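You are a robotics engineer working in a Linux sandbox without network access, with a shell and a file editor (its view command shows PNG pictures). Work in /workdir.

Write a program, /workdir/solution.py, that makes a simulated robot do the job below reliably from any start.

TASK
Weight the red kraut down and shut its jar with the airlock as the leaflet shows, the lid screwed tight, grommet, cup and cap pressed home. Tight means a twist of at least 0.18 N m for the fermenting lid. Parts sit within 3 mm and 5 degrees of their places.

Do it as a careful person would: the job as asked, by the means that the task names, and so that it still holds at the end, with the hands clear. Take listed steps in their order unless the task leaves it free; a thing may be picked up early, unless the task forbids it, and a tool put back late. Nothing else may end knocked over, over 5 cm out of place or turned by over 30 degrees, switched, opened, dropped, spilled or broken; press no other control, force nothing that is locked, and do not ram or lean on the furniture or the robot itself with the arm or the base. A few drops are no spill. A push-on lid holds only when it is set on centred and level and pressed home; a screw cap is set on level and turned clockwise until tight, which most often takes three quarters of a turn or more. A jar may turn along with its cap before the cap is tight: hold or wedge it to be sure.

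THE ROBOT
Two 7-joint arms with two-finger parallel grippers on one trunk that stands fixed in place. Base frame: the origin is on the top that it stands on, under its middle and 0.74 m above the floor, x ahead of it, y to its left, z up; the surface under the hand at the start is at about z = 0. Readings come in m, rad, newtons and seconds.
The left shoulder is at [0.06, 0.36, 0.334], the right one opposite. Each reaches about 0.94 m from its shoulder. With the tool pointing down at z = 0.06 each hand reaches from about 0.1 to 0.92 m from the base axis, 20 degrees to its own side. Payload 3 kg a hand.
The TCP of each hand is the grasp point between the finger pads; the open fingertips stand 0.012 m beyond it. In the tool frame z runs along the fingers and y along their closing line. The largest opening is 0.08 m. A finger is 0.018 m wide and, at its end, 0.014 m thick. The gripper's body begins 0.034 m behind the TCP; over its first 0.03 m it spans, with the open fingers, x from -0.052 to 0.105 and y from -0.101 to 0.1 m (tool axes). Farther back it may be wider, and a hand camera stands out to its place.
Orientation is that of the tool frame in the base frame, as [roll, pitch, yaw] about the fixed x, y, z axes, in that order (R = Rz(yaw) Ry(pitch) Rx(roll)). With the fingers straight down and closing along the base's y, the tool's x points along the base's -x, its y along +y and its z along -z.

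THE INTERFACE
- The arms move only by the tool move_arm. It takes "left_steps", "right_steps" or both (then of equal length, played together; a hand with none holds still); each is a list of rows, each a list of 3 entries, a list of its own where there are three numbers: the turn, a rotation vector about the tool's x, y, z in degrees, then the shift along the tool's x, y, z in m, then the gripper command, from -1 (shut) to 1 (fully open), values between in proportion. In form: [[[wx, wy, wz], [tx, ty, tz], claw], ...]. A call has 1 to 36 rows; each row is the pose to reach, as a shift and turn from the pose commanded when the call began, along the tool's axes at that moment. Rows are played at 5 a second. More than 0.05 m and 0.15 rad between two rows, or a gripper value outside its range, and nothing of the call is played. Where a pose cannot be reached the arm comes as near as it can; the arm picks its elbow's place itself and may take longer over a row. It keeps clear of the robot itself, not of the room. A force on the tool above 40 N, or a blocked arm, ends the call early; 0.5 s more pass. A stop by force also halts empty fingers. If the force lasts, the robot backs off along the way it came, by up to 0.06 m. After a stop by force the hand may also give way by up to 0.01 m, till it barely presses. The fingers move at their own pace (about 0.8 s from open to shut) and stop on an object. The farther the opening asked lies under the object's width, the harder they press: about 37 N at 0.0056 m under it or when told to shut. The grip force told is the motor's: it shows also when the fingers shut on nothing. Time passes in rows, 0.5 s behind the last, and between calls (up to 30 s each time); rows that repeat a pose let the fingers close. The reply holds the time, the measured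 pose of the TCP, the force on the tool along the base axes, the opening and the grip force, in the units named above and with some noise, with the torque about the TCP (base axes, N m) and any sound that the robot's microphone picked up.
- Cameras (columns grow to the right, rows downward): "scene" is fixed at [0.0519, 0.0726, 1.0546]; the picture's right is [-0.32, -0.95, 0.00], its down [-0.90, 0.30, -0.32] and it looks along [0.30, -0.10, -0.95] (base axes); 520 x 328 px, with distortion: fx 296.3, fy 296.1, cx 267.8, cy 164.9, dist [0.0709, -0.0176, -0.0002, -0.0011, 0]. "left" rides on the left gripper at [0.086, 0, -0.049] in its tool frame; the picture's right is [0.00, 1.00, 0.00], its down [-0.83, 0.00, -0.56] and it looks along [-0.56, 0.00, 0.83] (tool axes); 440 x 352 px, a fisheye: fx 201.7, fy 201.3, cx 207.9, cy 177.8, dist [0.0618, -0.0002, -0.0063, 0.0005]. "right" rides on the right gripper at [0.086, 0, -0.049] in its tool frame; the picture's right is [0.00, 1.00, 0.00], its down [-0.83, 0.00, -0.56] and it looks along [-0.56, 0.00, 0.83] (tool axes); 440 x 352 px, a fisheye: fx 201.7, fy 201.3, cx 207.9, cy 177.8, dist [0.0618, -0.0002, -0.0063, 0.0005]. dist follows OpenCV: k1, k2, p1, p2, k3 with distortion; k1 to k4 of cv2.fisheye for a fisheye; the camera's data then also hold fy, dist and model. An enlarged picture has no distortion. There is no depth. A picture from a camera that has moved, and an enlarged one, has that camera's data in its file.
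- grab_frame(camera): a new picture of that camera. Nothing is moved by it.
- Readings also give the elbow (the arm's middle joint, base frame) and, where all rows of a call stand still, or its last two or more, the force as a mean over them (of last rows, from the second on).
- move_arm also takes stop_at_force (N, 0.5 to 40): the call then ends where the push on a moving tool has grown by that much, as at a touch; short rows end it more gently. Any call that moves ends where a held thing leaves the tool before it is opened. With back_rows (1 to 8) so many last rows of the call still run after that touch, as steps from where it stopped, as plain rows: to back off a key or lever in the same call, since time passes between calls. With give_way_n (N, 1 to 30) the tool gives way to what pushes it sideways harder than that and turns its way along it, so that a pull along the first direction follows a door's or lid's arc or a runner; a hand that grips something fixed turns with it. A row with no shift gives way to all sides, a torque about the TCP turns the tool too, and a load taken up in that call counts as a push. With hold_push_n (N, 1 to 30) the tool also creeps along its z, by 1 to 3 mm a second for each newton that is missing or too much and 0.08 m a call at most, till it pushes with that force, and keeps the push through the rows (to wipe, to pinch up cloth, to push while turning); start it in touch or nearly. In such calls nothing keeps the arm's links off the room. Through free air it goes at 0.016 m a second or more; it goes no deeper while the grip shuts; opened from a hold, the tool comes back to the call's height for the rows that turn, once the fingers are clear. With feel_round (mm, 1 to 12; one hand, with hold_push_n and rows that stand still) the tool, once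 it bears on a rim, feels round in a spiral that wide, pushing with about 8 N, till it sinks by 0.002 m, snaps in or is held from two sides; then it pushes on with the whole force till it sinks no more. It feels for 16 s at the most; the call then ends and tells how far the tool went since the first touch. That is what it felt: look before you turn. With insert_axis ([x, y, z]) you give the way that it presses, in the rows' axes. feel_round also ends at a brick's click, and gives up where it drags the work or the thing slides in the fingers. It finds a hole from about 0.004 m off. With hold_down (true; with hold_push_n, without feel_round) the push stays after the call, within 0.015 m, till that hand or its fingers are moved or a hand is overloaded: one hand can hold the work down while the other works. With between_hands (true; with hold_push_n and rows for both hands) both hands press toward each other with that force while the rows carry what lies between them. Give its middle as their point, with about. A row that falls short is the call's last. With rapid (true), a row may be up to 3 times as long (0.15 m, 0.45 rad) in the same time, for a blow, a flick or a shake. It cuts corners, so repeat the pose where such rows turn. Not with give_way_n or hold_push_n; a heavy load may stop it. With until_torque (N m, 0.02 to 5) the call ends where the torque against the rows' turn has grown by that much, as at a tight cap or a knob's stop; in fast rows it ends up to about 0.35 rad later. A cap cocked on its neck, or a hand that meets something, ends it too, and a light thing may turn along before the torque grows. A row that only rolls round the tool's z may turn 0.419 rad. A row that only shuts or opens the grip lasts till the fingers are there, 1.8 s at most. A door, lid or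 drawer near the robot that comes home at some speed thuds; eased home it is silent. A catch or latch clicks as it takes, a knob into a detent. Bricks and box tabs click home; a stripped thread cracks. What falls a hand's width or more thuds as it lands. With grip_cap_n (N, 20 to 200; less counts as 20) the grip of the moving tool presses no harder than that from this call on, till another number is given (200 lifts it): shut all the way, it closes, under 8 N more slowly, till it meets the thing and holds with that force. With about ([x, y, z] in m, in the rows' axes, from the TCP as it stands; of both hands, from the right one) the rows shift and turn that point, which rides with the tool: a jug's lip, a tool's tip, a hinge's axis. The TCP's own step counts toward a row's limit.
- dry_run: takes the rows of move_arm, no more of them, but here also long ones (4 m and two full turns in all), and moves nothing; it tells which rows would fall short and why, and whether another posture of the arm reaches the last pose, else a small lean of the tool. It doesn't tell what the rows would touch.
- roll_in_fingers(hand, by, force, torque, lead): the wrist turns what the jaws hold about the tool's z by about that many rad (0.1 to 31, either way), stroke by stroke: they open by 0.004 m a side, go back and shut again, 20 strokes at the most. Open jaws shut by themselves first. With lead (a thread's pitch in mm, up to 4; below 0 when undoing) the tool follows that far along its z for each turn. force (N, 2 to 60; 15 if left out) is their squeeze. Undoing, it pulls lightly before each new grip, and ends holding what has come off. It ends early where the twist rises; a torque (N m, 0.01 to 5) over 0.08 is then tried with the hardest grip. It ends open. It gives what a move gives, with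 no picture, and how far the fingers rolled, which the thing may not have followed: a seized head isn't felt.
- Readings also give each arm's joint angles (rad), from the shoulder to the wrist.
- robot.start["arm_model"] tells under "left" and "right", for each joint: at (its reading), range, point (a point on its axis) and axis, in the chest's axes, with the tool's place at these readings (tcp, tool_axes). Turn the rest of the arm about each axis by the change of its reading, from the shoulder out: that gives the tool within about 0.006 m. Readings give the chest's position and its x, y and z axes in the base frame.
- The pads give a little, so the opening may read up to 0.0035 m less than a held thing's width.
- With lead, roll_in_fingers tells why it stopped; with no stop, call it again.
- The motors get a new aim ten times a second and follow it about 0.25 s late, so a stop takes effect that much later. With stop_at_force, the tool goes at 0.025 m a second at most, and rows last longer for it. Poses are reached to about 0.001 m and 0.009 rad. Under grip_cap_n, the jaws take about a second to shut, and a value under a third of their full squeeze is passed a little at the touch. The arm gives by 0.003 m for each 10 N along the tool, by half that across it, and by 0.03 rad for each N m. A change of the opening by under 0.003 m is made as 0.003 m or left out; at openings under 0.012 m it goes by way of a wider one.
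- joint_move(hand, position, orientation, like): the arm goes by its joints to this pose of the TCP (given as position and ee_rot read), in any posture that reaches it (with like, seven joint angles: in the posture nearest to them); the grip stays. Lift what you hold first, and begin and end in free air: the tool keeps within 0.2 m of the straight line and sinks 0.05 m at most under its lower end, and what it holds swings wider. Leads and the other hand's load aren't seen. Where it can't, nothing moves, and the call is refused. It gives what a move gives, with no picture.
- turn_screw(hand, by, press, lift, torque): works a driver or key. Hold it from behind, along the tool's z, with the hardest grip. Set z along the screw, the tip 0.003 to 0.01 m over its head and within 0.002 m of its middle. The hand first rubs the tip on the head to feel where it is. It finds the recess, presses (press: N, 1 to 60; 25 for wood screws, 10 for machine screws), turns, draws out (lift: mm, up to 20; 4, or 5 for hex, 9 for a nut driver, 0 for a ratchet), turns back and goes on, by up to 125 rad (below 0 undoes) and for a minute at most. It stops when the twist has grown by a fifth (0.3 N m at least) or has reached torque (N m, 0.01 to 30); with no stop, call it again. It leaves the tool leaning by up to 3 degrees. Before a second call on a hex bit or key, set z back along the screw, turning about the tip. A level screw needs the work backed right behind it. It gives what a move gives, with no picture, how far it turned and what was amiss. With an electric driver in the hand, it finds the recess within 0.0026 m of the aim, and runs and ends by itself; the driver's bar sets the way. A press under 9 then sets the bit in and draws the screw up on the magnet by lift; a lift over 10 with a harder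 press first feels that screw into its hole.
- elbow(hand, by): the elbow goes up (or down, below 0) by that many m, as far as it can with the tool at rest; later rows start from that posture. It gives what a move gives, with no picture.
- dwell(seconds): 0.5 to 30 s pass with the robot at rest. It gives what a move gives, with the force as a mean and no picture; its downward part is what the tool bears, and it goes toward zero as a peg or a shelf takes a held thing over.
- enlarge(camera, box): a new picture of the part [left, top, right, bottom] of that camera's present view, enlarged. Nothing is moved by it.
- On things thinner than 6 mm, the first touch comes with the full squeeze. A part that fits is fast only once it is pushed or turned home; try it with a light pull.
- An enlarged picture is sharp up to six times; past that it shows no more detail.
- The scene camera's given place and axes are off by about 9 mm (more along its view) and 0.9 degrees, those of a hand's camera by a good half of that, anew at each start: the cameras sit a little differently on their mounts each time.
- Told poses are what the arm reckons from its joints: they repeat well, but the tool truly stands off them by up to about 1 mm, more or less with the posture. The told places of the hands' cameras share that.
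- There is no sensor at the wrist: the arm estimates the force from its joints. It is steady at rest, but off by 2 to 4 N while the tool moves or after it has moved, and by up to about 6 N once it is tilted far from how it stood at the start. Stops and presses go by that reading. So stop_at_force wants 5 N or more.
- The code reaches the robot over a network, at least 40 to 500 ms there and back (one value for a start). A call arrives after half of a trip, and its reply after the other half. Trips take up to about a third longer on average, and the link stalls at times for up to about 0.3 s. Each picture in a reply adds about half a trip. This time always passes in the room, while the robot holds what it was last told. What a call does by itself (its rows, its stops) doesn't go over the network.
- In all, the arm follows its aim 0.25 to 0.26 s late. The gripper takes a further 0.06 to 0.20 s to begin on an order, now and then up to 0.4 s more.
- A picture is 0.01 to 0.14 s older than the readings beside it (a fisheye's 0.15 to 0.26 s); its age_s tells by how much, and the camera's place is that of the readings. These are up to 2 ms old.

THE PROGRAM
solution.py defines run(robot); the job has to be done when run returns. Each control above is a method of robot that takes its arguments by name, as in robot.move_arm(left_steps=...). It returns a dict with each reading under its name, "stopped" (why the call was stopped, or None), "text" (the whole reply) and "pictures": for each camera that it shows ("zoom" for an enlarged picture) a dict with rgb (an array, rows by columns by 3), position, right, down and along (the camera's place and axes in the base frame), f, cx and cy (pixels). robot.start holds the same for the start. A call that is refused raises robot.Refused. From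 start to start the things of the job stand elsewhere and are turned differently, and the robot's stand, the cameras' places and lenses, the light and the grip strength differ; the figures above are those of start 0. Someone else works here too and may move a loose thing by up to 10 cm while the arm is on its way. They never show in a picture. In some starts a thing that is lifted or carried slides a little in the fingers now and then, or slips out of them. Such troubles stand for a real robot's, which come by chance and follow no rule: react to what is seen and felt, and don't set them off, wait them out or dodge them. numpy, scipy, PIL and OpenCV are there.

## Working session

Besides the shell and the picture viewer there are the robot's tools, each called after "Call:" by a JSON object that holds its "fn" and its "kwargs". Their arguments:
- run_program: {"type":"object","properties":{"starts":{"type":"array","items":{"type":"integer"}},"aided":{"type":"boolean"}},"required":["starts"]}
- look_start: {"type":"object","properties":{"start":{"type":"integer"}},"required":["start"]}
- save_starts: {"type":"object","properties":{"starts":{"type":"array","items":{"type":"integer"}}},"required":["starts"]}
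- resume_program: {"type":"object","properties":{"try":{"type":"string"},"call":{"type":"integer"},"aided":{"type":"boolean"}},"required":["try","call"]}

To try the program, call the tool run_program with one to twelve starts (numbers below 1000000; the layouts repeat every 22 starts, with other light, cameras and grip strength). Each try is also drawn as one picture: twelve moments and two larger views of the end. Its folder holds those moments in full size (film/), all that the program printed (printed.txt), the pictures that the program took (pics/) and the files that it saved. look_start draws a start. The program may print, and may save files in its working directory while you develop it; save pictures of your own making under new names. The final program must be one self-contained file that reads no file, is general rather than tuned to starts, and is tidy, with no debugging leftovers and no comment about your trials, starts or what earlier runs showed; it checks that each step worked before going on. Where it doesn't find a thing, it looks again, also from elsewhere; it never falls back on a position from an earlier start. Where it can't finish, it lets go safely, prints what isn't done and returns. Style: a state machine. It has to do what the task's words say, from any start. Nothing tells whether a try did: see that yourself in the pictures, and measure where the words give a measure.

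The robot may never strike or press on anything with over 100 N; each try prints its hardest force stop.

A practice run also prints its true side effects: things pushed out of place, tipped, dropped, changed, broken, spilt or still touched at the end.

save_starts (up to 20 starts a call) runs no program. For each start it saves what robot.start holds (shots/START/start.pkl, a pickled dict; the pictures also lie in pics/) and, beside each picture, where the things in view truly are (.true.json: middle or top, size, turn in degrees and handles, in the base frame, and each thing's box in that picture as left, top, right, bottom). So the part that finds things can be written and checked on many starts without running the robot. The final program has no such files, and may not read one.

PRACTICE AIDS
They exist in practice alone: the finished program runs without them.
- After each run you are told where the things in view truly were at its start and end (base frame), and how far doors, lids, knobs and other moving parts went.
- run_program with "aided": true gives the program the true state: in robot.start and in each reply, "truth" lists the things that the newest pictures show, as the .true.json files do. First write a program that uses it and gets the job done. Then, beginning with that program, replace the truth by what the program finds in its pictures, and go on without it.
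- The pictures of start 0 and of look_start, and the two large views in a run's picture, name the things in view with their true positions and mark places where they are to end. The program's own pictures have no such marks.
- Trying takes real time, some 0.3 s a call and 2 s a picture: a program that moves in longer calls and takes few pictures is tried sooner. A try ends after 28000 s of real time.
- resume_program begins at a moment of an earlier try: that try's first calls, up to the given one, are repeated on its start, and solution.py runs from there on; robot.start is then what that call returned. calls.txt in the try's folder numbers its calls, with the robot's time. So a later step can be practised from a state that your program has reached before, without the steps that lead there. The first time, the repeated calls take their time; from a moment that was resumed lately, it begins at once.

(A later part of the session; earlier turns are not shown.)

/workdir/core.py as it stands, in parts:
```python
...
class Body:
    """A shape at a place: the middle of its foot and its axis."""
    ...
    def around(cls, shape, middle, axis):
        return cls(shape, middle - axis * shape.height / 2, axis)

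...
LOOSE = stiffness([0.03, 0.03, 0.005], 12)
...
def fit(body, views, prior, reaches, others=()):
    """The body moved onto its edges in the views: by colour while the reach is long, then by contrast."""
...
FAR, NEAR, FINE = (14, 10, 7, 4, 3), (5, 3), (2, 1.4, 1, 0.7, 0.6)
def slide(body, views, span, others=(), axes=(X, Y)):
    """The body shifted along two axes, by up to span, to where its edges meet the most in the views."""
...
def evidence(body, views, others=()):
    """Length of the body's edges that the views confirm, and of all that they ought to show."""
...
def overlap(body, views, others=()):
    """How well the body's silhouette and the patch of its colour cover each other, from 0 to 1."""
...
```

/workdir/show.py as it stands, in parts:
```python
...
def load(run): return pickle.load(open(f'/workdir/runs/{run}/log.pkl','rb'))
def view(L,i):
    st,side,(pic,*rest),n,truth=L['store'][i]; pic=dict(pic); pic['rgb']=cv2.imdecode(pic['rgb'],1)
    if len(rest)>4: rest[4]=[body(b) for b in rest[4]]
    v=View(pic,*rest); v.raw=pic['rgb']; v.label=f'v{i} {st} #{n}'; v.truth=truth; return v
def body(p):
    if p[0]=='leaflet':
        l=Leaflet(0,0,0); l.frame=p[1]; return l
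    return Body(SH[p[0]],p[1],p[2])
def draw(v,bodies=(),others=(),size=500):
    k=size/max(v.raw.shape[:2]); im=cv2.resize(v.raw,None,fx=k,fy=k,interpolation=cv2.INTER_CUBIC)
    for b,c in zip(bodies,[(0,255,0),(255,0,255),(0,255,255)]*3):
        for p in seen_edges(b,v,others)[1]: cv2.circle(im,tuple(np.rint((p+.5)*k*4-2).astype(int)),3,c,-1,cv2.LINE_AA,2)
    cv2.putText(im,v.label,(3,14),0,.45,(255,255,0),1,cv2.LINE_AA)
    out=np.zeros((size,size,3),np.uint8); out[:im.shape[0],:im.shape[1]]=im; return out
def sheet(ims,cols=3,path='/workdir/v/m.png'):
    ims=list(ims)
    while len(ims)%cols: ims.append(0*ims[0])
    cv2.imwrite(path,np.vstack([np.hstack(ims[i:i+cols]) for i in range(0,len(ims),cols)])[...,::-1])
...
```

```bash
cd /workdir && cat show.py off.py; ls runs/030_start36 | head -50; cat src/p1_things.py
```

```text
"""show.py run [cols scale] items...: items vN (view N raw) or FN (fit N drawn on its views) -> v/m.png"""
import sys,pickle,numpy as np,cv2
sys.path.insert(0,'/workdir')
from core import *
SH={s.name:s for s in (JAR,STAND,*PARTS)}
def load(run): return pickle.load(open(f'/workdir/runs/{run}/log.pkl','rb'))
def view(L,i):
    st,side,(pic,*rest),n,truth=L['store'][i]; pic=dict(pic); pic['rgb']=cv2.imdecode(pic['rgb'],1)
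    if len(rest)>4: rest[4]=[body(b) for b in rest[4]]
    v=View(pic,*rest); v.raw=pic['rgb']; v.label=f'v{i} {st} #{n}'; v.truth=truth; return v
def body(p):
    if p[0]=='leaflet':
        l=Leaflet(0,0,0); l.frame=p[1]; return l
    return Body(SH[p[0]],p[1],p[2])
def draw(v,bodies=(),others=(),size=500):
    k=size/max(v.raw.shape[:2]); im=cv2.resize(v.raw,None,fx=k,fy=k,interpolation=cv2.INTER_CUBIC)
    for b,c in zip(bodies,[(0,255,0),(255,0,255),(0,255,255)]*3):
        for p in seen_edges(b,v,others)[1]: cv2.circle(im,tuple(np.rint((p+.5)*k*4-2).astype(int)),3,c,-1,cv2.LINE_AA,2)
    cv2.putText(im,v.label,(3,14),0,.45,(255,255,0),1,cv2.LINE_AA)
    out=np.zeros((size,size,3),np.uint8); out[:im.shape[0],:im.shape[1]]=im; return out
def sheet(ims,cols=3,path='/workdir/v/m.png'):
    ims=list(ims)
    while len(ims)%cols: ims.append(0*ims[0])
    cv2.imwrite(path,np.vstack([np.hstack(ims[i:i+cols]) for i in range(0,len(ims),cols)])[...,::-1])
if __name__=='__main__':
    a=sys.argv[1:]; cols,size=3,500; ims=[]
    while a:
        x=a.pop(0)
        if x[0]=='c': cols=int(x[1:])
        elif x[0]=='s': size=int(x[1:])
        elif x[0]=='v': ims.append(draw(view(L,int(x[1:])),size=size))
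        elif x[0]=='F':
            kind,st,vs,start,res,others=L['fits'][int(x[1:])]
            for i in vs: ims.append(draw(view(L,i),[body(res or start)],[body(o) for o in others],size))
        else: L=load(x)
    sheet(ims,cols)
"""Offline helpers: load a saved job state with the current core."""
import sys,gzip,pickle,numpy as np
sys.path.insert(0,'/workdir')
import core
from core import *
np.set_printoptions(precision=1, suppress=True, linewidth=200)
SHAPES={s.name:s for s in (JAR,STAND,*PARTS)}
def blank(name): return getattr(core,name).__new__(getattr(core,name))
def state(path):
    class U(pickle.Unpickler):
        def persistent_load(self,i):
            if i=='robot': return None
            if i=='blank': return blank
            if i=='cells': return grid(np.arange(230),np.arange(500))*Ground.CELL+Ground.CORNER
            return SHAPES[i[6:]] if i.startswith('shape:') else next(s for s in STEPS if s.shape.name==i[5:])
    job,name,n,truth=U(gzip.open('/workdir/runs/'+path)).load(); return job,name,truth
_state=state
def state(path):
    job,name,truth=_state(path)
    for h in job.rig.hands:
        if not hasattr(h,'parking'):
            if h is job.rig.busy:
                i,q=h.arm.postures(pose(pointing_down(0,15),[0.33,h.outward*0.47,0.38])[None],60); h.parking=q[h.arm.strain(q).argmin()]
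            else: h.parking=h.posture
            g=job.lookout.ground
            if g and h is job.rig.busy:
                inward=cv2.distanceTransform(np.uint8(cv2.erode(g.heights,np.ones((3,3)))>2*BOARD),cv2.DIST_L2,3)*g.CELL
                g.heights=cv2.dilate(np.minimum(cv2.erode(g.heights,np.ones((3,3))),2*BOARD+1.2*inward),np.ones((3,3)))
                job.rig.fixtures=np.vstack([job.lookout.leaflet.points(),g.points()])
    return job,name,truth
calls.txt
film
film.png
log.pkl
log.txt
pics
printed.txt
solution.py
state_110.gz
state_129.gz
state_137.gz
state_144.gz
state_157.gz
state_174.gz
state_183.gz
state_198.gz
state_208.gz
state_216.gz
state_232.gz
state_249.gz
state_257.gz
state_324.gz
state_333.gz
state_341.gz
state_354.gz
state_371.gz
state_381.gz
state_395.gz
state_40.gz
state_405.gz
state_437.gz
state_440.gz
state_450.gz
state_453.gz
state_463.gz
state_48.gz
state_485.gz
state_522.gz
state_538.gz
state_555.gz
state_563.gz
state_578.gz
state_587.gz
state_596.gz
state_61.gz
state_613.gz
state_629.gz
state_637.gz
state_644.gz
state_657.gz
# ---------------------------------------------------------------- the things

BOARD = 0.01                          # top of the boards that the parts lie on
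REACH_X, BEHIND_X, REACH_Y = 0.72, -0.3, (-0.7, 0.65)     # the arms keep inside these bounds
CEILING = (0.08, 0.25), (0.8, 0.75)   # and under this line, given as its x and its z


class Shape:
    """A body of revolution: its profile (radius, height) runs from the foot outward, up and back.

    lies tells the tilts (degrees) at which it can rest on its side."""

    def __init__(self, name, colour, profile, lies=()):
        self.name, self.colour, self.lies = name, colour, lies
        self.profile = MM * np.array(profile, float)
        self.radius, self.height = self.profile.max(0)
        self.reach = np.hypot(self.radius, self.height / 2)
        points = []
        for a, b in zip(self.profile, self.profile[1:]):
            for part in spaced(0, 1, 0.004 / max(norm(b - a), 0.004)):
                radius, height = a + (b - a) * part
                angle = spaced(0, 2 * np.pi, 0.005 / max(radius, 0.003))[1:]
                points.append(np.c_[radius * np.cos(angle), radius * np.sin(angle), height + 0 * angle])
        self.points = np.vstack(points)


class Body:
    """A shape at a place: the middle of its foot and its axis."""

    def __init__(self, shape, foot, axis=UP):
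        self.shape, self.foot, self.axis = shape, np.array(foot, float), unit(axis)
        self.frame = pose(np.array([*across(self.axis), self.axis]).T, self.foot)

    @classmethod
    def around(cls, shape, middle, axis):
        return cls(shape, middle - axis * shape.height / 2, axis)

    def at(self, height):
        return self.foot + self.axis * height

    @property
    def middle(self):
        return self.at(self.shape.height / 2)

    @property
    def tilt(self):
        return degrees_between(self.axis, UP)

    def moved(self, t):
        return Body(self.shape, carry(t, self.foot[None])[0], t[:3, :3] @ self.axis)

    def points(self):
        return carry(self.frame, self.shape.points)

    def lowest(self):
        radius, height = self.shape.profile.T
        return self.foot[2] + (height * self.axis[2] - radius * norm(self.axis[:2])).min()

    def first_hit(self, origins, directions, beyond=0.0):
        """How far each ray goes, from beyond on, until it meets the body; infinite if it misses."""
        o = ((origins - self.foot) @ self.frame[:3, :3]).T[..., None]
        d = (directions @ self.frame[:3, :3]).T[..., None]
        (radius, height), (out, rise) = self.shape.profile[:-1].T, np.diff(self.shape.profile, axis=0).T
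        rise = np.where(rise == 0, 1e-5, rise)
        base, slope = radius + out / rise * (o[2] - height), out / rise * d[2]
        a = d[0] ** 2 + d[1] ** 2 - slope ** 2 + 1e-12
        b = o[0] * d[0] + o[1] * d[1] - base * slope
        square = b * b - a * (o[0] ** 2 + o[1] ** 2 - base ** 2)
        t = (np.multiply.outer([-1, 1], np.sqrt(abs(square))) - b) / a
        part = (o[2] + t * d[2] - height) / rise
        return np.where((square >= 0) & (part >= 0) & (part <= 1) & (t > beyond), t, np.inf).min((0, 2))

    def edges(self, eye, step):
        """Points and tangents along the rims, and along the flanks as they outline from the eye."""
        local = (eye - self.foot) @ self.frame[:3, :3]
        points, tangents = [], []
        for radius, height in np.unique(self.shape.profile[self.shape.profile[:, 0] > 0], axis=0):
            angle = spaced(0, 2 * np.pi, min(step / radius, 0.3))[1:]
            points.append(np.c_[radius * np.cos(angle), radius * np.sin(angle), height + 0 * angle])
            tangents.append(np.c_[-np.sin(angle), np.cos(angle), 0 * angle])
        for a, b in zip(self.shape.profile, self.shape.profile[1:]):
            out, rise = b - a
            cosine = (a[0] + out / rise * (local[2] - a[1])) / norm(local[:2]) if rise > 0.004 else 1
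            if abs(cosine) < 0.97:
                for angle in np.arctan2(local[1], local[0]) + np.arccos(cosine) * np.array([-1, 1]):
                    lift = np.array([[np.cos(angle), np.sin(angle), 0], UP])
                    part = spaced(0.15, 0.85, min(step / rise, 0.35))[:, None]
                    points.append((a + (b - a) * part) @ lift)
                    tangents.append(unit((b - a) @ lift) + 0 * part)
        return carry(self.frame, np.vstack(points)), np.vstack(tangents) @ self.frame[:3, :3].T


# Profiles in millimetres.
JAR = Shape("jar", "magenta", [(0, 0), (59.2, 0), (59.2, 10), (57, 10), (57, 91.5), (46.7, 102), (46.7, 122),
                               (42.8, 122), (42.8, 102), (53, 91), (53, 88.5), (0, 88.5)])
DISC = Shape("packing disc", "green", [(0, 0), (40.9, 0), (40.9, 3.4), (6, 3.4), (6, 28.2), (4.5, 30), (0, 30)])
WEIGHT = Shape("weight", "blue", [(6.9, 0), (38.4, 0), (38.4, 12), (17, 12), (17, 28), (6.9, 28), (6.9, 0)])
SEAL = Shape("seal", "orange", [(39, 0), (42, 0), (42, 8), (46.9, 8), (46.9, 10.5), (39, 10.5), (39, 0)])
LID = Shape("lid", "white", [(49, 0), (51.8, 0), (51.8, 20), (24, 20), (24, 40), (8.6, 40), (8.6, 17), (49, 17),
                             (49, 0)])
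GROMMET = Shape("grommet", "black", [(5.3, 0), (7.7, 0), (7.7, 10), (14, 10), (14, 20), (6, 20), (5.3, 0)],
                lies=(90, 58))
CUP = Shape("cup", "white", [(0, 0), (4.6, 0), (4.6, 19), (17.5, 19), (17.5, 41.1), (17.5, 42.5), (17.5, 58.4),
                             (14.7, 58.4), (14.7, 22), (4.6, 22), (4.6, 66), (0, 66)], lies=(90,))
BELL = Shape("bell", "yellow", [(6.8, 0), (9.5, 0), (9.5, 37.5), (0, 37.5), (0, 35), (6.8, 35), (6.8, 0)], lies=(90,))
CAP = Shape("cap", "red", [(18, 0), (20.9, 0), (20.9, 24), (0, 24), (0, 22), (18, 22), (18, 0)], lies=(90,))
STAND = Shape("cup's stand", "brown", [(6.5, 0), (15, 0), (15, 20), (6.5, 20), (6.5, 0)])
PARTS = (DISC, WEIGHT, SEAL, LID, GROMMET, CUP, BELL, CAP)
```

```bash
cd /workdir && cat src/p2b_find.py && python3 show.py 030_start27 c3 s480 F113 F115 v176 F93 F95 F97 && echo ok
```

```text
# ---------------------------------------------------------------- finding and measuring

def stiffness(shift_spread, turn_degrees, axes=np.eye(3)):
    """Prior rows for a fit: how far a body may shift along, and turn about, the given axes."""
    spreads = np.r_[np.broadcast_to(shift_spread, 3), np.radians(np.broadcast_to(turn_degrees, 3))]
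    return np.kron(np.eye(2), axes.T) / spreads[:, None]


LOOSE = stiffness([0.03, 0.03, 0.005], 12)
STANDING = stiffness([0.01, 0.01, 0.0007], 0.3)


def seen_edges(body, view, others):
    """The body's edge points that the view shows, with their pixels, normals and slopes."""
    points, tangents = body.edges(view.eye, max(6 / view.scale(body.middle), 0.001))
    keep = np.isinf(body.first_hit(points, unit(view.eye - points), 0.0005)) & view.sees(points, others)
    return (points[keep], *view.normals(points[keep], tangents[keep]))


def outline_misses(body, view, pixels, normals, reach):
    """For edge points on the body's outline, the offset to where its colour ends, and how clearly."""
    inside = [np.isfinite(body.first_hit(view.eye[None], view.rays(pixels + side * normals))) for side in (-1, 1)]
    offsets = np.linspace(-1.5, 1.5, 37) * max(reach, 4)
    sums = np.cumsum(profiles(view.likeness(body.shape.colour), pixels, normals, offsets), 1)
    drop = (2 * sums[:, 5:-5] - sums[:, :-10] - sums[:, 10:]) / 5 * (1.0 * inside[0] - inside[1])[:, None]
    return peaks(np.maximum(drop, 0), (offsets[5:-5] + offsets[6:-4]) / 2)


def fit(body, views, prior, reaches, others=()):
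    """The body moved onto its edges in the views: by colour while the reach is long, then by contrast."""
    start = body
    for reach in MM * np.array(reaches):
        rows, misses, weights = [np.zeros((0, 6))], [[]], [[]]
        for view in views:
            points, pixels, normals, slope = seen_edges(body, view, others)
            scale = view.scale(body.middle)
            if len(points) < 8:
                continue
            if reach > 0.0026:
                miss, strength = outline_misses(body, view, pixels, normals, reach * scale)
                weight = ramp(strength, 0.15, 0.5)
            else:
                miss, strength = nearest_edges(view.rgb, pixels, normals, max(reach * scale, 1.5))
                weight = ramp(strength, 3, 20)
            rows.append(np.c_[slope, np.cross(points - body.middle, slope)] / scale)
            misses.append(miss / scale)
            weights.append(weight * 30 / max(len(points), 60))
        drift = np.r_[body.middle - start.middle, np.cross(start.axis, body.axis)]
        step = robust_step(np.vstack(rows), np.concatenate(misses), reach / 3, prior, drift, np.concatenate(weights))[0]
        body = Body.around(body.shape, body.middle + step[:3], Rotation.from_rotvec(step[3:]).apply(body.axis))
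    return body


FAR, NEAR, FINE = (14, 10, 7, 4, 3), (5, 3), (2, 1.4, 1, 0.7, 0.6)


def slide(body, views, span, others=(), axes=(X, Y)):
    """The body shifted along two axes, by up to span, to where its edges meet the most in the views."""
    while span > 0.0015:
        step = max(span / 12, 0.0004)
        offsets = grid(*[spaced(-span, span, step)] * 2) @ np.array(axes)
        score = -1e-3 * norm(offsets)
        for view in views:
            points, _, normals, _ = seen_edges(body, view, others)
            if len(points):
                pick = slice(None, None, len(points) // 120 + 1)
                pixels = view.pixels(points[pick] + offsets[:, None])
                score = score + view.edge_strength(pixels, normals[pick], 0.5 * step * view.scale(body.middle)).mean(1)
        body, span = body.moved(shift(offsets[score.argmax()])), step
    return body


def evidence(body, views, others=()):
    """Length of the body's edges that the views confirm, and of all that they ought to show."""
    found = total = 1e-6
    for view in views:
        _, pixels, normals, _ = seen_edges(body, view, others)
        scale = view.scale(body.middle)
        if len(pixels):
            slack = max(0.0005 * scale, 1)
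            miss, strength = nearest_edges(view.rgb, pixels, normals, 2.5 * slack)
            found += (ramp(strength, 3, 12) * ramp(abs(miss), 1.5 * slack, 0.7 * slack)).sum() * max(6 / scale, 0.001)
            total += len(pixels) * max(6 / scale, 0.001)
    return found, total


def merit(body, views, others):
    """Length of confirmed edge, less a share of all that ought to show."""
    return np.dot(evidence(body, views, others), [1, -0.3])


def overlap(body, views, others=()):
    """How well the body's silhouette and the patch of its colour cover each other, from 0 to 1."""
    both = either = 1e-6
    for view in views:
        sight = body.middle - view.eye
        fan = grid(*[np.linspace(-1.15, 1.15, 36) * body.shape.reach] * 2) @ np.array(across(unit(sight)))
        rays = unit(sight + fan[norm(fan) < 1.15 * body.shape.reach])
        depth = body.first_hit(view.eye[None], rays)
        points = view.eye + rays * np.where(np.isfinite(depth), depth, norm(sight) + 0.1)[:, None]
        like, on = view.at(view.likeness(body.shape.colour), points), np.isfinite(depth)
        seen = view.sees(points, others)
        both, either = both + (like * on)[seen].sum(), either + np.maximum(like, on)[seen].sum()
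    return both / either * (either > 20)


def confirmed(body, views, others=()):
    found, total = evidence(body, views, others)
    return found / total > 0.45 and total > 0.02 and (body.shape is JAR or overlap(body, views, others) > 0.25)


def measure(body, views, prior, others=(), span=0.008, axes=(X, Y)):
    """A body that is about where it is thought to be, fitted to the views; None if they don't bear it out."""
    best = fit(body, views, prior, FINE, others)
    if np.divide(*evidence(best, views, others)) < 0.8:
        starts = slide(body, views, span, others, axes), fit(body, views, prior, NEAR, others)
        fits = [best] + [fit(start, views, prior, FINE, others) for start in starts]
        best = max(fits, key=lambda fitted: merit(fitted, views, others))
    return best if confirmed(best, views, others) else None


def colour_share(views, points, colour, others):
    """For each point, how well it passes for the colour, as a mean over the views that show it."""
    seen = np.array([view.sees(points, others) for view in views])
    like = np.array([view.at(view.likeness(colour), points) for view in views])
    return (like * seen).sum(0) / np.maximum(seen.sum(0), 1)


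def sightings(shape, views, centre, span, height, others=()):
    """Places on a level, the likeliest first, where the views show a patch of the shape's colour and size."""
    step = 0.003
    xs, ys = (np.arange(middle - half, middle + half, step) for middle, half in zip(centre, np.broadcast_to(span, 2)))
    points = grid(xs, ys, [height])
    inner, outer = {JAR: (0, 0.04), SEAL: (0.038, 0.048)}.get(shape, (0, shape.radius))
    beyond = outer + 0.006 if shape in (JAR, SEAL) else shape.reach + 0.004
    radius = norm(grid(*[np.arange(-30, 31) * step] * 2)).reshape(61, 61)
    kernel = 0
    for sign, ring in ((1, (radius >= inner) & (radius < outer)), (-1, abs(radius - beyond - 0.005) < 0.005),
                       (-0.5, radius < inner - 0.008)):
        kernel = kernel + sign * ring / max(ring.sum(), 1)
    mean = colour_share(views, points, shape.colour, others).reshape(len(xs), len(ys))
    score = cv2.filter2D(mean, -1, kernel, borderType=cv2.BORDER_CONSTANT).ravel()
    places = []
    while len(places) < 4 and score.max() > 0.12:
        places.append(points[score.argmax()])
        score[norm(points - places[-1]) < max(shape.reach, 0.025)] = 0
    return places


def identify(shape, views, place, others, levels):
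    """How a loose part lies near a place, on something between two levels.

    Returns the best fit, and by what length of edge it beats those that point another way."""
    def resting(axis, level):
        body = Body.around(shape, place, axis)
        return body.moved(shift(UP * (level - body.lowest())))

    sideways = [turn(UP, np.radians(yaw)) @ turn(Y, np.radians(tilt)) @ UP
                for tilt in shape.lies for yaw in range(0, 360, 30)]
    rough = [fit(resting(axis, np.mean(levels)), views, LOOSE, FAR, others) for axis in [UP, -UP, *sideways]]
    rough.sort(key=lambda body: -overlap(body, views, others))
    guesses = [Body.around(shape, body.middle, body.axis * sign) for body in rough[:3] for sign in (1, -1)]
    guesses += [resting(UP * sign, level) for sign in (1, -1) for level in spaced(*levels, 0.012)]
    scored = []
    for guess in guesses:
        body = fit(slide(guess, views, 0.015, others), views, LOOSE, FINE, others)
        found, total = evidence(body, views, others)
        afloat = max(abs(body.lowest() - np.clip(body.lowest(), *levels)) - 0.004, 0) / 0.01
        afloat += max(min(abs(body.tilt - [0, 90, 180, *shape.lies])) - 22, 0) / 15
        girth = 2 * np.pi * shape.radius * len(views)
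        scored.append((found - 0.4 * total + girth * (overlap(body, views, others) - 0.5 * afloat), body))
    best, body = max(scored, key=lambda entry: entry[0])
    return body, best - max((score for score, rival in scored if rival.axis @ body.axis < 0.7), default=0)


class Leaflet:
    """The leaflet, a wedge that leans away from the robot: the middle of its front edge, and its turn."""

    HALF_WIDTH, DEPTH, HEIGHT, SETBACK = 0.21, 0.193, 0.265, 0.15

    def __init__(self, x, y, yaw):
        self.frame = pose(turn(UP, yaw), [x, y, 0])

    @classmethod
    def find(cls, views):
        """The pose at which the face is white inside its lower edge and its sides, and not outside."""
        up_face = unit([cls.SETBACK, 0, cls.HEIGHT])
        along, rising = spaced(-0.19, 0.19, 0.02)[:, None] * Y, spaced(0.02, 0.14, 0.02)[:, None] * up_face
        rim = np.vstack([along, rising + Y * cls.HALF_WIDTH, rising - Y * cls.HALF_WIDTH])
        inward = np.repeat([up_face, -Y, Y], [len(along), len(rising), len(rising)], 0)
        best = np.array([0.48, 0, 0])
        for span, step in (([0.14, 0.3, 0.12], [0.01, 0.02, 0.06]), ([0.012, 0.024, 0.06], [0.003, 0.004, 0.015])):
            trials = best + grid(*(spaced(-half, half, size) for half, size in zip(span, step)))
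            frames = pose(turn(UP, trials[:, 2]), trials * [1, 1, 0])
            score = 0
            for view, sign in itertools.product(views, (1, -1)):
                points = carry(frames, rim + sign * inward * 1.5 * step[0]).reshape(-1, 3)
                white = (view.at(view.likeness("paper"), points) - 0.5) * view.sees(points)
                score = score + sign * white.reshape(len(trials), -1).mean(1)
            best = trials[score.argmax()]
        return cls(*best) if score.max() > 0.1 * len(views) else None

    def first_hit(self, origins, directions):
        normal = self.frame[:3, :3] @ unit([-self.HEIGHT, 0, self.SETBACK])
        t = (self.frame[:3, 3] - origins) @ normal / (directions @ normal + 1e-9)
        _, y, z = carry(inverse(self.frame), origins + directions * t[:, None]).T
        return np.where((t > 0) & (abs(y) < self.HALF_WIDTH + 0.005) & (z > 0) & (z < self.HEIGHT), t, np.inf)

    def points(self):
        front = grid([0], spaced(-self.HALF_WIDTH, self.HALF_WIDTH, 0.012), spaced(0, self.HEIGHT, 0.012))
        back = front + np.outer(self.DEPTH - (self.DEPTH - self.SETBACK) * front[:, 2] / self.HEIGHT, X)
        front = front + np.outer(self.SETBACK * front[:, 2] / self.HEIGHT, X)
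        return carry(self.frame, np.vstack([front, back, (front + back) / 2]))


class Ground:
    """The height of what covers the table, cell by cell: the boards, and cloth that lies about."""

    CELL, CORNER, CLOTH = 0.003, np.array([0, -0.81]), 0.075

    def __init__(self, views, others):
        self.heights = np.zeros((230, 500), np.float32)
        self.cells = grid(*map(np.arange, self.heights.shape)) * self.CELL + self.CORNER
        for colour, level, top in (("wood", BOARD, BOARD), ("blue", 0.03, self.CLOTH)):
            share = colour_share(views, np.c_[self.cells, np.full(len(self.cells), level)], colour, others)
            patches = np.uint8(share > 0.5).reshape(self.heights.shape)
            for operation, size in ((cv2.MORPH_OPEN, 3), (cv2.MORPH_CLOSE, 17), (cv2.MORPH_OPEN, 7)):
                patches = cv2.morphologyEx(patches, operation, np.ones((size, size)))
            for outline in cv2.findContours(patches, cv2.RETR_EXTERNAL, cv2.CHAIN_APPROX_SIMPLE)[0]:
                if cv2.contourArea(outline) * self.CELL ** 2 > 0.01:
                    corners = cv2.boxPoints(cv2.minAreaRect(outline)) if colour == "wood" else cv2.convexHull(outline)
                    cv2.fillConvexPoly(self.heights, np.rint(corners).astype(np.int32), top)
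        inward = cv2.distanceTransform(np.uint8(self.heights > 2 * BOARD), cv2.DIST_L2, 3) * self.CELL
        self.heights = cv2.dilate(np.minimum(self.heights, 2 * BOARD + 1.2 * inward), np.ones((3, 3)))

    def level(self, points):
        index = np.rint((points[..., :2] - self.CORNER) / self.CELL).astype(int)
        return self.heights[tuple(np.moveaxis(np.clip(index, 0, np.array(self.heights.shape) - 1), -1, 0))]

    def gap(self, points):
        return (points[..., 2] - self.level(points)).min(-1)

    def points(self):
        points = np.c_[self.cells, self.heights.ravel()]
        return points[points[:, 2] > 2 * BOARD][::7]
ok
```

```bash
cd /workdir && cat src/p2a_view.py
```

```text
# ---------------------------------------------------------------- pictures

FINGER_EDGES = MM * np.array([        # millimetres, in the tool's axes, y from a pad's inner face outward
    [[8.93, 9.29, -4.5], [8.72, 9.31, 7]], [[6.3, 4, 11.15], [6.3, 9, 11.15]],
    [[8.48, 3, -5.57], [8.48, 8.5, -5.57]], [[-8.85, 3, -5.72], [-8.85, 8, -5.72]],
    [[-7, 7.91, -6.14], [7, 7.9, -6.14]], [[8.94, 16.82, -8.1], [10.07, 23.71, -20.2]],
    [[10.18, 25.18, -25], [10.22, 25.18, -28]], [[-9.25, 9.06, -8.13], [-9.9, 13.98, -16.72]],
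    [[8.7, 14.3, -4], [8.61, 14.27, 7]]])
BODY_EDGE = MM * np.array([[14.08, -30, -34.44], [14.08, 30, -34.44]])
FINGER_WHITE = MM * np.array([[9.6, 16, -14], [9.8, 18, -17], [10, 19.5, -21], [10.2, 21, -26]])
HUES = {                              # hue, its range each way, least saturation
    "red": (-6, 19, 0.42), "orange": (25, 13, 0.55), "yellow": (51, 14, 0.52), "green": (108, 30, 0.28),
    "blue": (211, 20, 0.25), "magenta": (-43, 18, 0.25), "brown": (21, 7, 0.38), "wood": (37, 11, 0.2)}


def ramp(x, zero, one):
    return np.clip((x - zero) / (one - zero), 0, 1)


def told_camera(picture):
    return pose(np.array([picture["right"], picture["down"], picture["along"]]).T, picture["position"])


class Lens:
    """Maps between a camera's axes and its pixels."""

    def __init__(self, picture):
        self.fisheye = picture.get("model") == "fisheye"
        self.focal = np.array([picture["f"], picture.get("fy", picture["f"])])
        self.centre = np.array([picture["cx"], picture["cy"]]) - 0.5
        self.size = np.array(picture["rgb"].shape[1::-1])
        self.angles = np.linspace(0, 1.5, 300)
        if self.fisheye:
            self.radii = self.angles * np.polyval([*picture["dist"][::-1], 1], self.angles ** 2)

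    def pixels(self, local):
        flat, depth = local[..., :2], local[..., 2]
        if self.fisheye:
            radius = np.interp(np.arctan2(norm(flat), depth), self.angles, self.radii, right=9)
            return unit(flat) * radius[..., None] * self.focal + self.centre
        return flat / np.maximum(depth, 1e-3)[..., None] * self.focal + self.centre

    def rays(self, pixels):
        flat = (pixels - self.centre) / self.focal
        if self.fisheye:
            angle = np.interp(norm(flat), self.radii, self.angles)[..., None]
            return np.concatenate([unit(flat) * np.sin(angle), np.cos(angle)], -1)
        return unit(np.concatenate([flat, np.ones_like(flat[..., :1])], -1))

    def shows(self, pixels, border=2):
        inside = ((pixels > border) & (pixels < self.size - 1 - border)).all(-1)
        return inside & (norm((pixels - self.centre) / self.focal) < (1.08 if self.fisheye else 9))


class Sight:
    """Where a hand's camera looks from: the pose of the tool, and of the camera on it."""

    def __init__(self, lens, tool, mount, opening, carried=()):
        self.lens, self.tool, self.opening, self.carried = lens, tool, opening, carried
        self.camera = tool @ mount
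        self.eye = self.camera[:3, 3]

    def sees(self, points, others=()):
        return self.lens.shows(self.pixels(points)) & ~self.covered(points, others)

    def pixels(self, points):
        return self.lens.pixels((points - self.eye) @ self.camera[:3, :3])

    def rays(self, pixels):
        return unit(self.lens.rays(pixels) @ np.linalg.inv(self.camera[:3, :3]))

    def scale(self, point):
        """Pixels to the metre at a point."""
        return norm(self.pixels(point + MM * np.array(across(unit(point - self.eye)))) - self.pixels(point)).mean() / MM

    def covered(self, points, others=()):
        """Which points lie behind the gripper, what it carries, or other bodies."""
        back = inverse(self.tool)
        eye = carry(back, self.eye[None])[0]
        boxes = gripper_boxes(self.opening)[:5] + MM * np.array([[-1.2, -1.2, -1.2], [1.2, 1.2, 1.2]])
        boxes[4, 1, 0] = 0.018
        sight = carry(back, points) - eye + 1e-9
        hidden = sight[:, 2] < -1.4 * sight[:, 0]
        t = (boxes - eye) / sight[hidden, None, None]
        enter, leave = np.minimum(t[:, :, 0], t[:, :, 1]).max(-1), np.maximum(t[:, :, 0], t[:, :, 1]).min(-1)
        hidden[hidden] = ((enter < leave) & (enter < 1) & (leave > 0)).any(1)
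        for body in (*others, *self.carried):
            hidden |= body.first_hit(self.eye[None], unit(points - self.eye)) < norm(points - self.eye) - 0.0015
        return hidden

    def normals(self, points, tangents):
        """Pixels of edge points, their normals, and how far they move along these for a shift."""
        pixels = self.pixels(points)
        slope = (self.pixels(points[:, None] + 1e-5 * np.eye(3)) - pixels[:, None]) / 1e-5
        normals = unit((tangents[..., None] * slope).sum(1))[:, ::-1] * [-1, 1]
        return pixels, normals, dot(slope, normals[:, None])


class View(Sight):
    """A picture from a hand's camera."""

    def __init__(self, picture, tool, mount, opening, gain=1.0, carried=()):
        super().__init__(Lens(picture), tool, mount, opening, carried)
        self.rgb = cv2.GaussianBlur((picture["rgb"] * gain).astype(np.float32), (0, 0), 0.7)
        self.maps = {}

    def balance(self):
        """Gains that make the white fingers grey and bring the table's brightness to 128."""
        links = np.vstack([(FINGER_WHITE + Y * self.opening / 2) * [1, side, 1] for side in (1, -1)])
        white = np.median(self.at(self.rgb, carry(self.tool, links)), 0)
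        table = grid(spaced(0.1, 0.45, 0.01), spaced(-0.6, 0.6, 0.01), [0])
        table = self.at(self.rgb, table[self.sees(table)])
        return white.mean() / white * 128 / np.median(table, 0).mean()

    def likeness(self, colour):
        """For each pixel, from 0 to 1, how well it passes for the colour."""
        if colour not in self.maps:
            hue, saturation, value = np.moveaxis(cv2.cvtColor(self.rgb, cv2.COLOR_RGB2HSV), -1, 0)
            red, green, blue = np.moveaxis(self.rgb, -1, 0) / np.maximum(value, 1)
            if colour in ("white", "paper"):
                like = ramp(green - (red + blue) / 2, 0.04, 0.02) * ramp(red - blue, 0.16, 0.08)
                like = like * (ramp(value, 115, 145) if colour == "white" else ramp(value, 70, 95))
            elif colour == "black":
                like = ramp(value, 85, 62) * ramp(green - blue, 0.06, 0) * ramp(saturation, 0.42, 0.27)
            else:
                middle, width, least = HUES[colour]
                like = (ramp(abs((hue - middle + 180) % 360 - 180), width + 3, width - 3)
                        * ramp(saturation, least - 0.07, least + 0.07) * ramp(value, 20, 40))
                if colour == "wood":
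                    like = like * ramp(saturation, 0.6, 0.5)
            self.maps[colour] = like.astype(np.float32)
        return self.maps[colour]

    def edge_strength(self, pixels, normals, blur):
        """From 0 to 1, how clearly an edge square to the normals passes each pixel (rows, columns, 2)."""
        blur = max(round(blur), 1)
        if blur not in self.maps:
            down, right = np.gradient(cv2.GaussianBlur(self.rgb, (0, 0), blur), axis=(0, 1))
            self.maps[blur] = np.stack([dot(right, right) - dot(down, down), 2 * dot(right, down),
                                        dot(right, right) + dot(down, down)], -1) * (2.5 * blur) ** 2
        even, odd, power = np.moveaxis(sample(self.maps[blur], pixels), -1, 0)
        x, y = normals.T
        square = np.maximum(even * (x * x - y * y) + odd * 2 * x * y - 0.6 * power, 0) / 0.4
        return np.sqrt(square) / (np.sqrt(power) + 25) * self.lens.shows(pixels)

    def at(self, image, points):
        return sample(image, self.pixels(points)[:, None])[:, 0]


def sample(image, pixels):
    """The image at an array (rows, columns, 2) of pixels."""
    return np.concatenate([cv2.remap(image, part, None, cv2.INTER_LINEAR, borderMode=cv2.BORDER_REPLICATE)
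                           for part in np.array_split(pixels.astype(np.float32), len(pixels) // 30000 + 1)])


def profiles(image, pixels, normals, offsets):
    """The image along each normal, averaged a little along the edge."""
    lines = pixels[:, None] + offsets[:, None] * normals[:, None]
    beside = (normals[:, ::-1] * [-1, 1])[:, None]
    return sum(sample(image, lines + step * beside) for step in (-1.5, 0, 1.5)) / 3


def peaks(response, offsets):
    """Offset and height of each line's best peak, near ones preferred; height 0 where it has none."""
    inner = response[:, 1:-1]
    ranked = inner * (inner >= response[:, :-2]) * (inner >= response[:, 2:])
    ranked = ranked * np.exp(-(offsets[1:-1] / offsets[-1]) ** 2)
    best, lines = ranked.argmax(1) + 1, np.arange(len(response))
    a, b, c = (response[lines, best + i] for i in (-1, 0, 1))
    fine = np.clip(0.5 * (a - c) / np.minimum(a - 2 * b + c, -1e-6), -1, 1)
    return offsets[best] + fine * (offsets[1] - offsets[0]), b * (ranked.max(1) > 0)


def nearest_edges(image, pixels, normals, reach):
    """Offset (pixels) and contrast of the colour edge that each normal crosses within reach."""
    offsets = np.arange(-np.ceil(reach) - 1.5, np.ceil(reach) + 1.6, 0.5)
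    lines = profiles(image, pixels, normals, offsets)
    return peaks(norm(lines[:, 4:] - lines[:, :-4]), offsets[2:-2])


def finger_edges(opening):
    segments = [BODY_EDGE] + [(edge + Y * opening / 2) * [1, side, 1] for edge in FINGER_EDGES for side in (1, -1)]
    part = np.linspace(0, 1, 8)[:, None]
    return (np.vstack([a + (b - a) * part for a, b in segments]),
            np.repeat([unit(b - a) for a, b in segments], len(part), 0))


def calibrate(shots, mount):
    """The camera's pose on the tool from pictures of the fingers, and the share of edges that fit it."""
    offsets = MM * grid(spaced(-12, 12, 1), spaced(-12, 12, 1), spaced(-27, 27, 3)) @ mount[:3, :3].T
    score = 0
    for picture, opening in shots:
        view = View(picture, np.eye(4), mount, opening)
        points, tangents = (rows[1::3] for rows in finger_edges(opening))
        normals = view.normals(points, tangents)[1]
        grey = cv2.GaussianBlur(np.sqrt(view.rgb.mean(2)), (0, 0), 1.5)
        slope = sample(np.stack(np.gradient(grey)[::-1], -1), view.pixels(points - offsets[:, None]))
        score = score + np.minimum(abs(dot(slope, normals)), 0.4).sum(1)
    mount = shift(offsets[score.argmax()]) @ mount
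    for reach in (8, 6, 4, 3, 2, 2):
        rows, misses = [], []
        for picture, opening in shots:
            view = View(picture, np.eye(4), mount, opening)
            points, tangents = finger_edges(opening)
            pixels, normals, slope = view.normals(points, tangents)
            miss, contrast = nearest_edges(view.rgb, pixels, normals, reach)
            good = view.lens.shows(pixels, 4) & (contrast > 8)
            rows.append(np.c_[slope, np.cross(points, slope)][good])
            misses.append(miss[good])
        step, misses = robust_step(np.vstack(rows), np.concatenate(misses), reach / 4, np.eye(6) * 100, np.zeros(6))
        mount = inverse(pose(Rotation.from_rotvec(step[3:]).as_matrix(), step[:3])) @ mount
    return mount, (abs(misses) < 0.6).sum() / (len(shots) * len(points))


def robust_step(rows, misses, spread, prior, drift, weights=1.0):
    """Least squares that plays down outliers, with prior rows pulling the drift back to zero."""
    step = np.zeros(rows.shape[1])
    for width in (3, 2, 1, 1, 1):
        trust = weights / (1 + ((misses - rows @ step) / (spread * width)) ** 2) ** 2 / spread ** 2
        step = np.linalg.solve((rows.T * trust) @ rows + prior.T @ prior,
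                               (rows.T * trust) @ misses - prior.T @ prior @ drift)
    return step, misses - rows @ step
```

View /workdir/v/m.png

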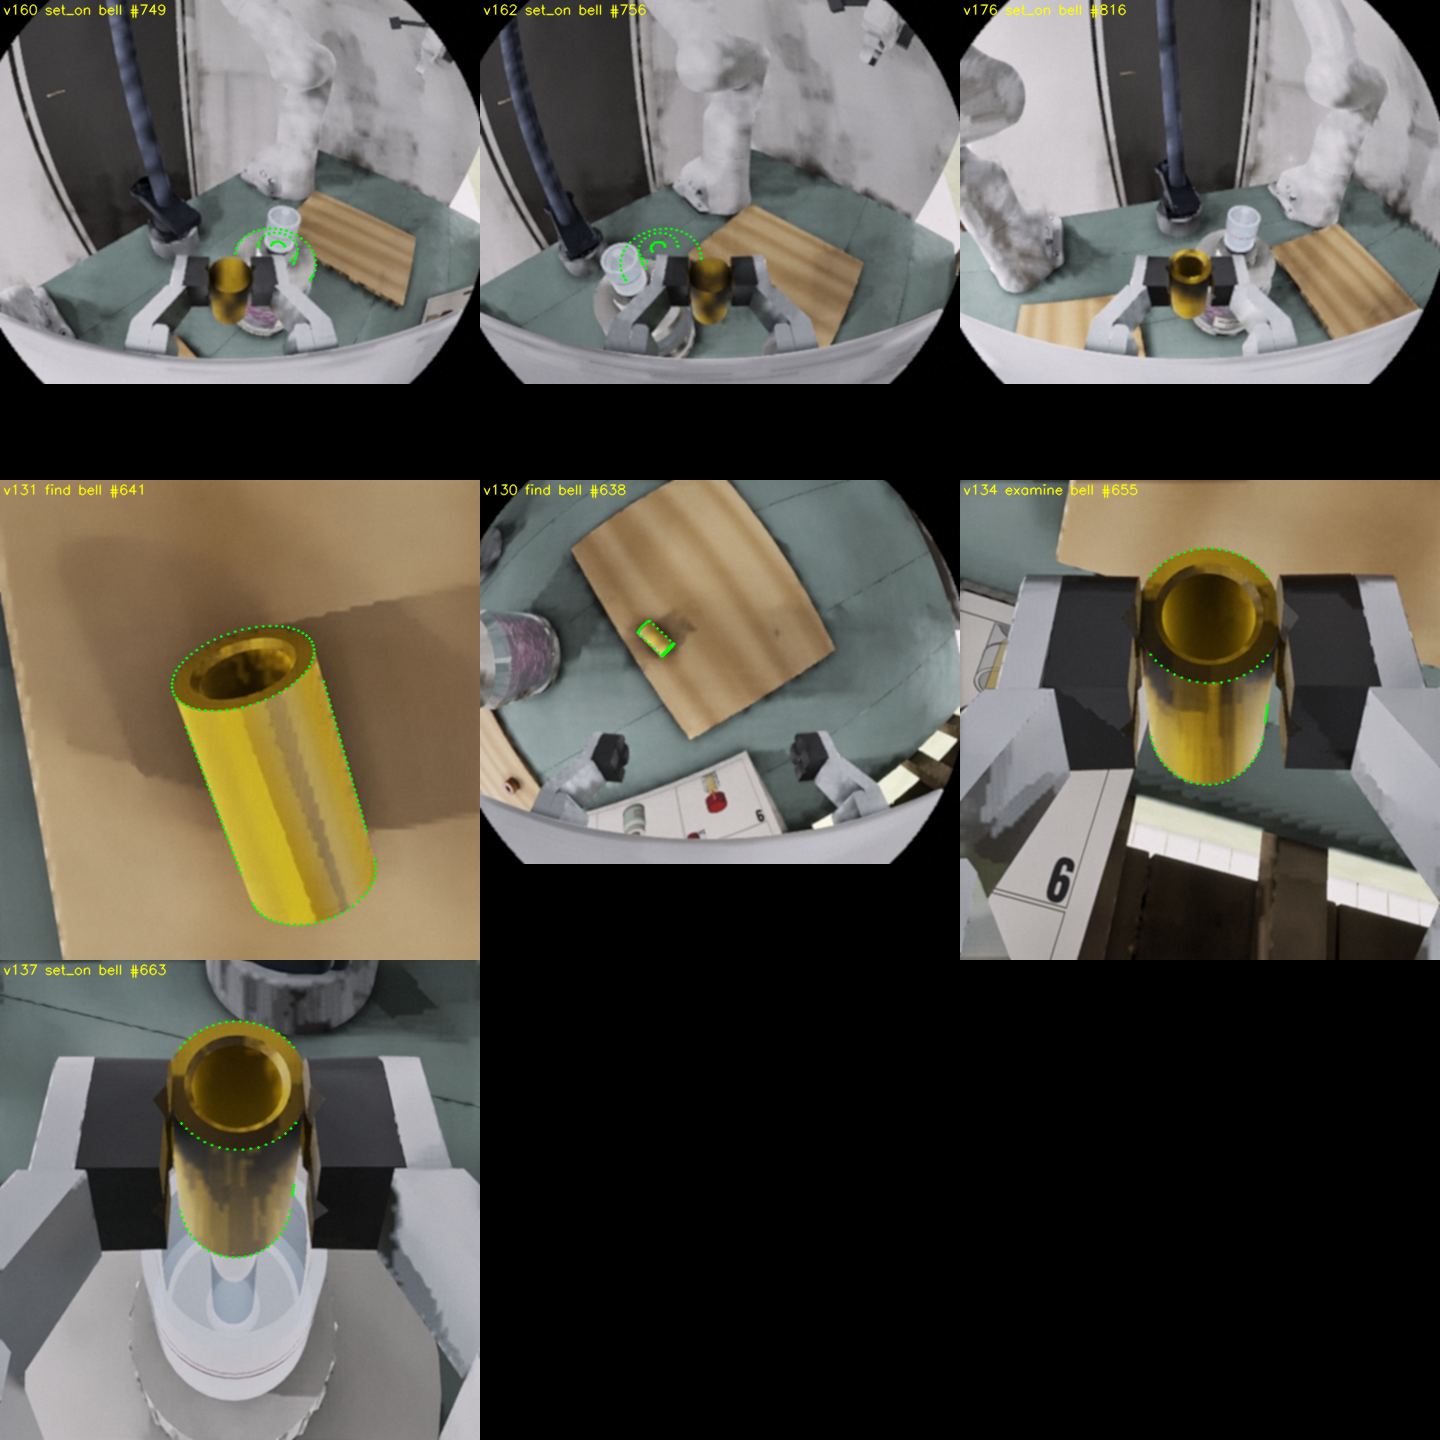

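```bash
cd /workdir && cat > /tmp/idb.py <<'E'
import sys; sys.path.insert(0,'/workdir')
from show import *
np.set_printoptions(precision=1, suppress=True, linewidth=200)
L=load('030_start27')
ims=[]
for k in (86,90,93,110,120):
    kind,st,vs,start,res,others=L['fits'][k]
    views=[view(L,i) for i in vs]; others=[body(o) for o in others]; b=body(res)
    fl=Body.around(b.shape,b.middle,-b.axis)
    fl2=fit(fl,views,LOOSE,FINE,others); fl3=fit(slide(fl,views,0.015,others),views,LOOSE,FINE,others)
    for n,x in (('res',b),('flip',fl),('flipfit',fl2),('flipslide',fl3)):
        f,t=evidence(x,views,others); print(k,n,x.middle*1e3,x.axis*100,f'{f*1e3:.0f}/{t*1e3:.0f} score {1e3*(f-.4*t):.0f} o{overlap(x,views,others):.2f}')
    ims+=[draw(views[0],[b],others,400),draw(views[0],[fl2],others,400)]
sheet(ims,4)
E
python3 /tmp/idb.py
```

```text
86 res [424.7 -98.9   9.5] [13.3 99.1  1.8] 565/593 score 328 o0.84
86 flip [424.7 -98.9   9.5] [-13.3 -99.1  -1.8] 445/491 score 248 o0.84
86 flipfit [424.7 -98.9   9.5] [-13.3 -99.1  -1.8] 437/491 score 240 o0.84
86 flipslide [424.7 -98.9   9.5] [-13.3 -99.1  -1.8] 437/491 score 240 o0.84
90 res [363.3 218.2  21.1] [-64.3 -76.5  -2.3] 560/629 score 308 o0.76
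90 flip [363.3 218.2  21.1] [64.3 76.5  2.3] 404/444 score 227 o0.76
90 flipfit [363.2 218.1  20.9] [64.1 76.7  2.5] 406/444 score 228 o0.77
90 flipslide [363.2 218.1  20.9] [64.1 76.7  2.5] 406/444 score 228 o0.77
93 res [312.1 202.   20.8] [-96.4 -26.6   2. ] 508/602 score 267 o0.78
93 flip [312.1 202.   20.8] [96.4 26.6 -2. ] 409/497 score 210 o0.78
93 flipfit [312.6 202.   20.2] [96.4 26.6 -1.5] 404/498 score 205 o0.78
93 flipslide [312.6 202.   20.2] [96.4 26.6 -1.5] 404/498 score 205 o0.78
110 res [340.9 220.8  18.5] [-94.3 -33.4   1.3] 554/568 score 327 o0.84
110 flip [340.9 220.8  18.5] [94.3 33.4 -1.3] 395/410 score 232 o0.84
110 flipfit [340.9 220.8  18.5] [94.3 33.3 -1.5] 395/410 score 231 o0.84
110 flipslide [340.9 220.8  18.5] [94.3 33.3 -1.5] 395/410 score 231 o0.84
120 res [378.8  38.6  10.1] [76.3 64.6 -2.9] 492/637 score 237 o0.92
120 flip [378.8  38.6  10.1] [-76.3 -64.6   2.9] 357/437 score 182 o0.92
120 flipfit [379.   38.9   9.7] [-76.4 -64.5   2.3] 359/438 score 183 o0.93
120 flipslide [379.   38.9   9.7] [-76.4 -64.5   2.3] 359/438 score 183 o0.93
```

```bash
cd /workdir && ls runs | grep -c . && ls runs | sed 's/_start.*//' | sort | uniq -c | tail -12 && cat > /tmp/flip.py <<'E'
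import sys,glob; sys.path.insert(0,'/workdir')
from show import *
import collections
R=collections.defaultdict(list)
for run in sorted(glob.glob('/workdir/runs/02[567]_*')+glob.glob('/workdir/runs/030_*')):
    run=run.split('/')[-1]
    try: L=load(run)
    except Exception: continue
    for k,(kind,st,vs,start,res,others) in enumerate(L['fits']):
        if kind!='measure' or not res or len(vs)!=1 or not st.startswith(('examine','set_on')) or st.split(' ',1)[1]!=res[0]: continue
        v=[view(L,vs[0])]; b=body(res); fl=Body.around(b.shape,b.middle,-b.axis)
        f,t=evidence(b,v); f2,t2=evidence(fl,v)
        R[res[0]].append((round(1e3*(f2-.5*t2-f+.5*t)),round(f2/t2,2),run,k))
for n,r in R.items():
    r.sort(reverse=True); print(n,len(r),r[:12], 'median',r[len(r)//2][0])
E
python3 /tmp/flip.py
```

```text
84
      3 019
      1 020
      1 021
      1 022
      1 023
      1 024
      8 025
     12 026
      8 027
      1 028
      1 029
      8 030
packing disc 76 [(-133, np.float64(0.23), '030_start27', 7), (-147, np.float64(0.14), '026_start4', 4), (-150, np.float64(0.09), '030_start25', 5), (-152, np.float64(0.28), '030_start34', 4), (-157, np.float64(0.04), '030_start27', 5), (-165, np.float64(0.27), '026_start11', 7), (-165, np.float64(0.17), '030_start34', 6), (-166, np.float64(0.22), '026_start1', 4), (-169, np.float64(0.24), '026_start4', 11), (-169, np.float64(0.21), '027_start22', 3), (-169, np.float64(0.15), '025_start6', 5), (-170, np.float64(0.29), '026_start8', 6)] median -198
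weight 70 [(-216, np.float64(0.35), '026_start11', 19), (-221, np.float64(0.32), '030_start36', 14), (-223, np.float64(0.32), '026_start4', 20), (-224, np.float64(0.3), '027_start16', 16), (-225, np.float64(0.3), '027_start18', 16), (-228, np.float64(0.32), '025_start5', 16), (-228, np.float64(0.3), '030_start34', 15), (-229, np.float64(0.31), '025_start1', 15), (-229, np.float64(0.28), '026_start7', 16), (-230, np.float64(0.31), '027_start23', 15), (-230, np.float64(0.3), '026_start3', 20), (-231, np.float64(0.34), '027_start15', 13)] median -245
seal 73 [(-245, np.float64(0.42), '026_start4', 27), (-249, np.float64(0.45), '025_start0', 25), (-253, np.float64(0.43), '025_start17', 26), (-254, np.float64(0.44), '026_start4', 29), (-258, np.float64(0.42), '030_start28', 25), (-260, np.float64(0.39), '025_start17', 24), (-264, np.float64(0.38), '025_start6', 25), (-266, np.float64(0.36), '030_start29', 25), (-268, np.float64(0.4), '025_start5', 25), (-268, np.float64(0.38), '030_start34', 24), (-269, np.float64(0.4), '030_start31', 25), (-270, np.float64(0.43), '025_start14', 28)] median -291
lid 83 [(-230, np.float64(0.39), '030_start34', 41), (-249, np.float64(0.37), '027_start18', 41), (-255, np.float64(0.28), '026_start0', 41), (-265, np.float64(0.32), '026_start7', 44), (-277, np.float64(0.41), '027_start15', 37), (-277, np.float64(0.34), '027_start22', 47), (-281, np.float64(0.3), '026_start2', 41), (-296, np.float64(0.33), '026_start14', 39), (-300, np.float64(0.29), '027_start16', 41), (-301, np.float64(0.26), '030_start27', 40), (-303, np.float64(0.3), '026_start0', 77), (-304, np.float64(0.28), '026_start17', 39)] median -342
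grommet 95 [(-18, np.float64(0.29), '027_start39', 56), (-23, np.float64(0.22), '027_start39', 57), (-26, np.float64(0.12), '027_start39', 59), (-35, np.float64(0.26), '027_start39', 55), (-38, np.float64(0.31), '027_start22', 57), (-38, np.float64(0.19), '027_start39', 54), (-39, np.float64(0.46), '030_start27', 56), (-39, np.float64(0.23), '027_start39', 53), (-43, np.float64(0.3), '025_start1', 144), (-45, np.float64(0.32), '026_start17', 58), (-46, np.float64(0.38), '025_start1', 59), (-51, np.float64(0.26), '025_start1', 57)] median -104
cup 65 [(6, np.float64(0.52), '027_start19', 70), (-2, np.float64(0.59), '030_start31', 73), (-46, np.float64(0.27), '027_start19', 73), (-49, np.float64(0.48), '030_start29', 65), (-50, np.float64(0.52), '027_start23', 89), (-61, np.float64(0.23), '027_start23', 91), (-67, np.float64(0.44), '027_start23', 81), (-68, np.float64(0.69), '026_start10', 83), (-75, np.float64(0.5), '026_start14', 74), (-76, np.float64(0.24), '030_start31', 70), (-82, np.float64(0.69), '027_start22', 89), (-83, np.float64(0.56), '030_start29', 73)] median -126
bell 72 [(16, np.float64(0.94), '030_start27', 126), (15, np.float64(0.93), '030_start28', 99), (14, np.float64(0.93), '030_start28', 97), (14, np.float64(0.93), '030_start27', 122), (14, np.float64(0.92), '030_start27', 128), (13, np.float64(0.91), '030_start27', 99), (12, np.float64(0.92), '030_start27', 97), (10, np.float64(0.9), '030_start27', 124), (10, np.float64(0.89), '030_start28', 102), (9, np.float64(0.87), '030_start28', 94), (8, np.float64(0.89), '027_start18', 78), (5, np.float64(0.87), '026_start11', 95)] median -2
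cap 52 [(-3, np.float64(0.72), '025_start5', 99), (-8, np.float64(0.71), '030_start28', 119), (-10, np.float64(0.74), '025_start5', 105), (-14, np.float64(0.73), '025_start5', 101), (-15, np.float64(0.7), '027_start16', 94), (-15, np.float64(0.7), '025_start5', 103), (-15, np.float64(0.69), '026_start8', 91), (-16, np.float64(0.69), '030_start24', 88), (-17, np.float64(0.71), '027_start39', 101), (-18, np.float64(0.68), '030_start28', 117), (-19, np.float64(0.7), '026_start7', 88), (-20, np.float64(0.67), '027_start22', 110)] median -27
```

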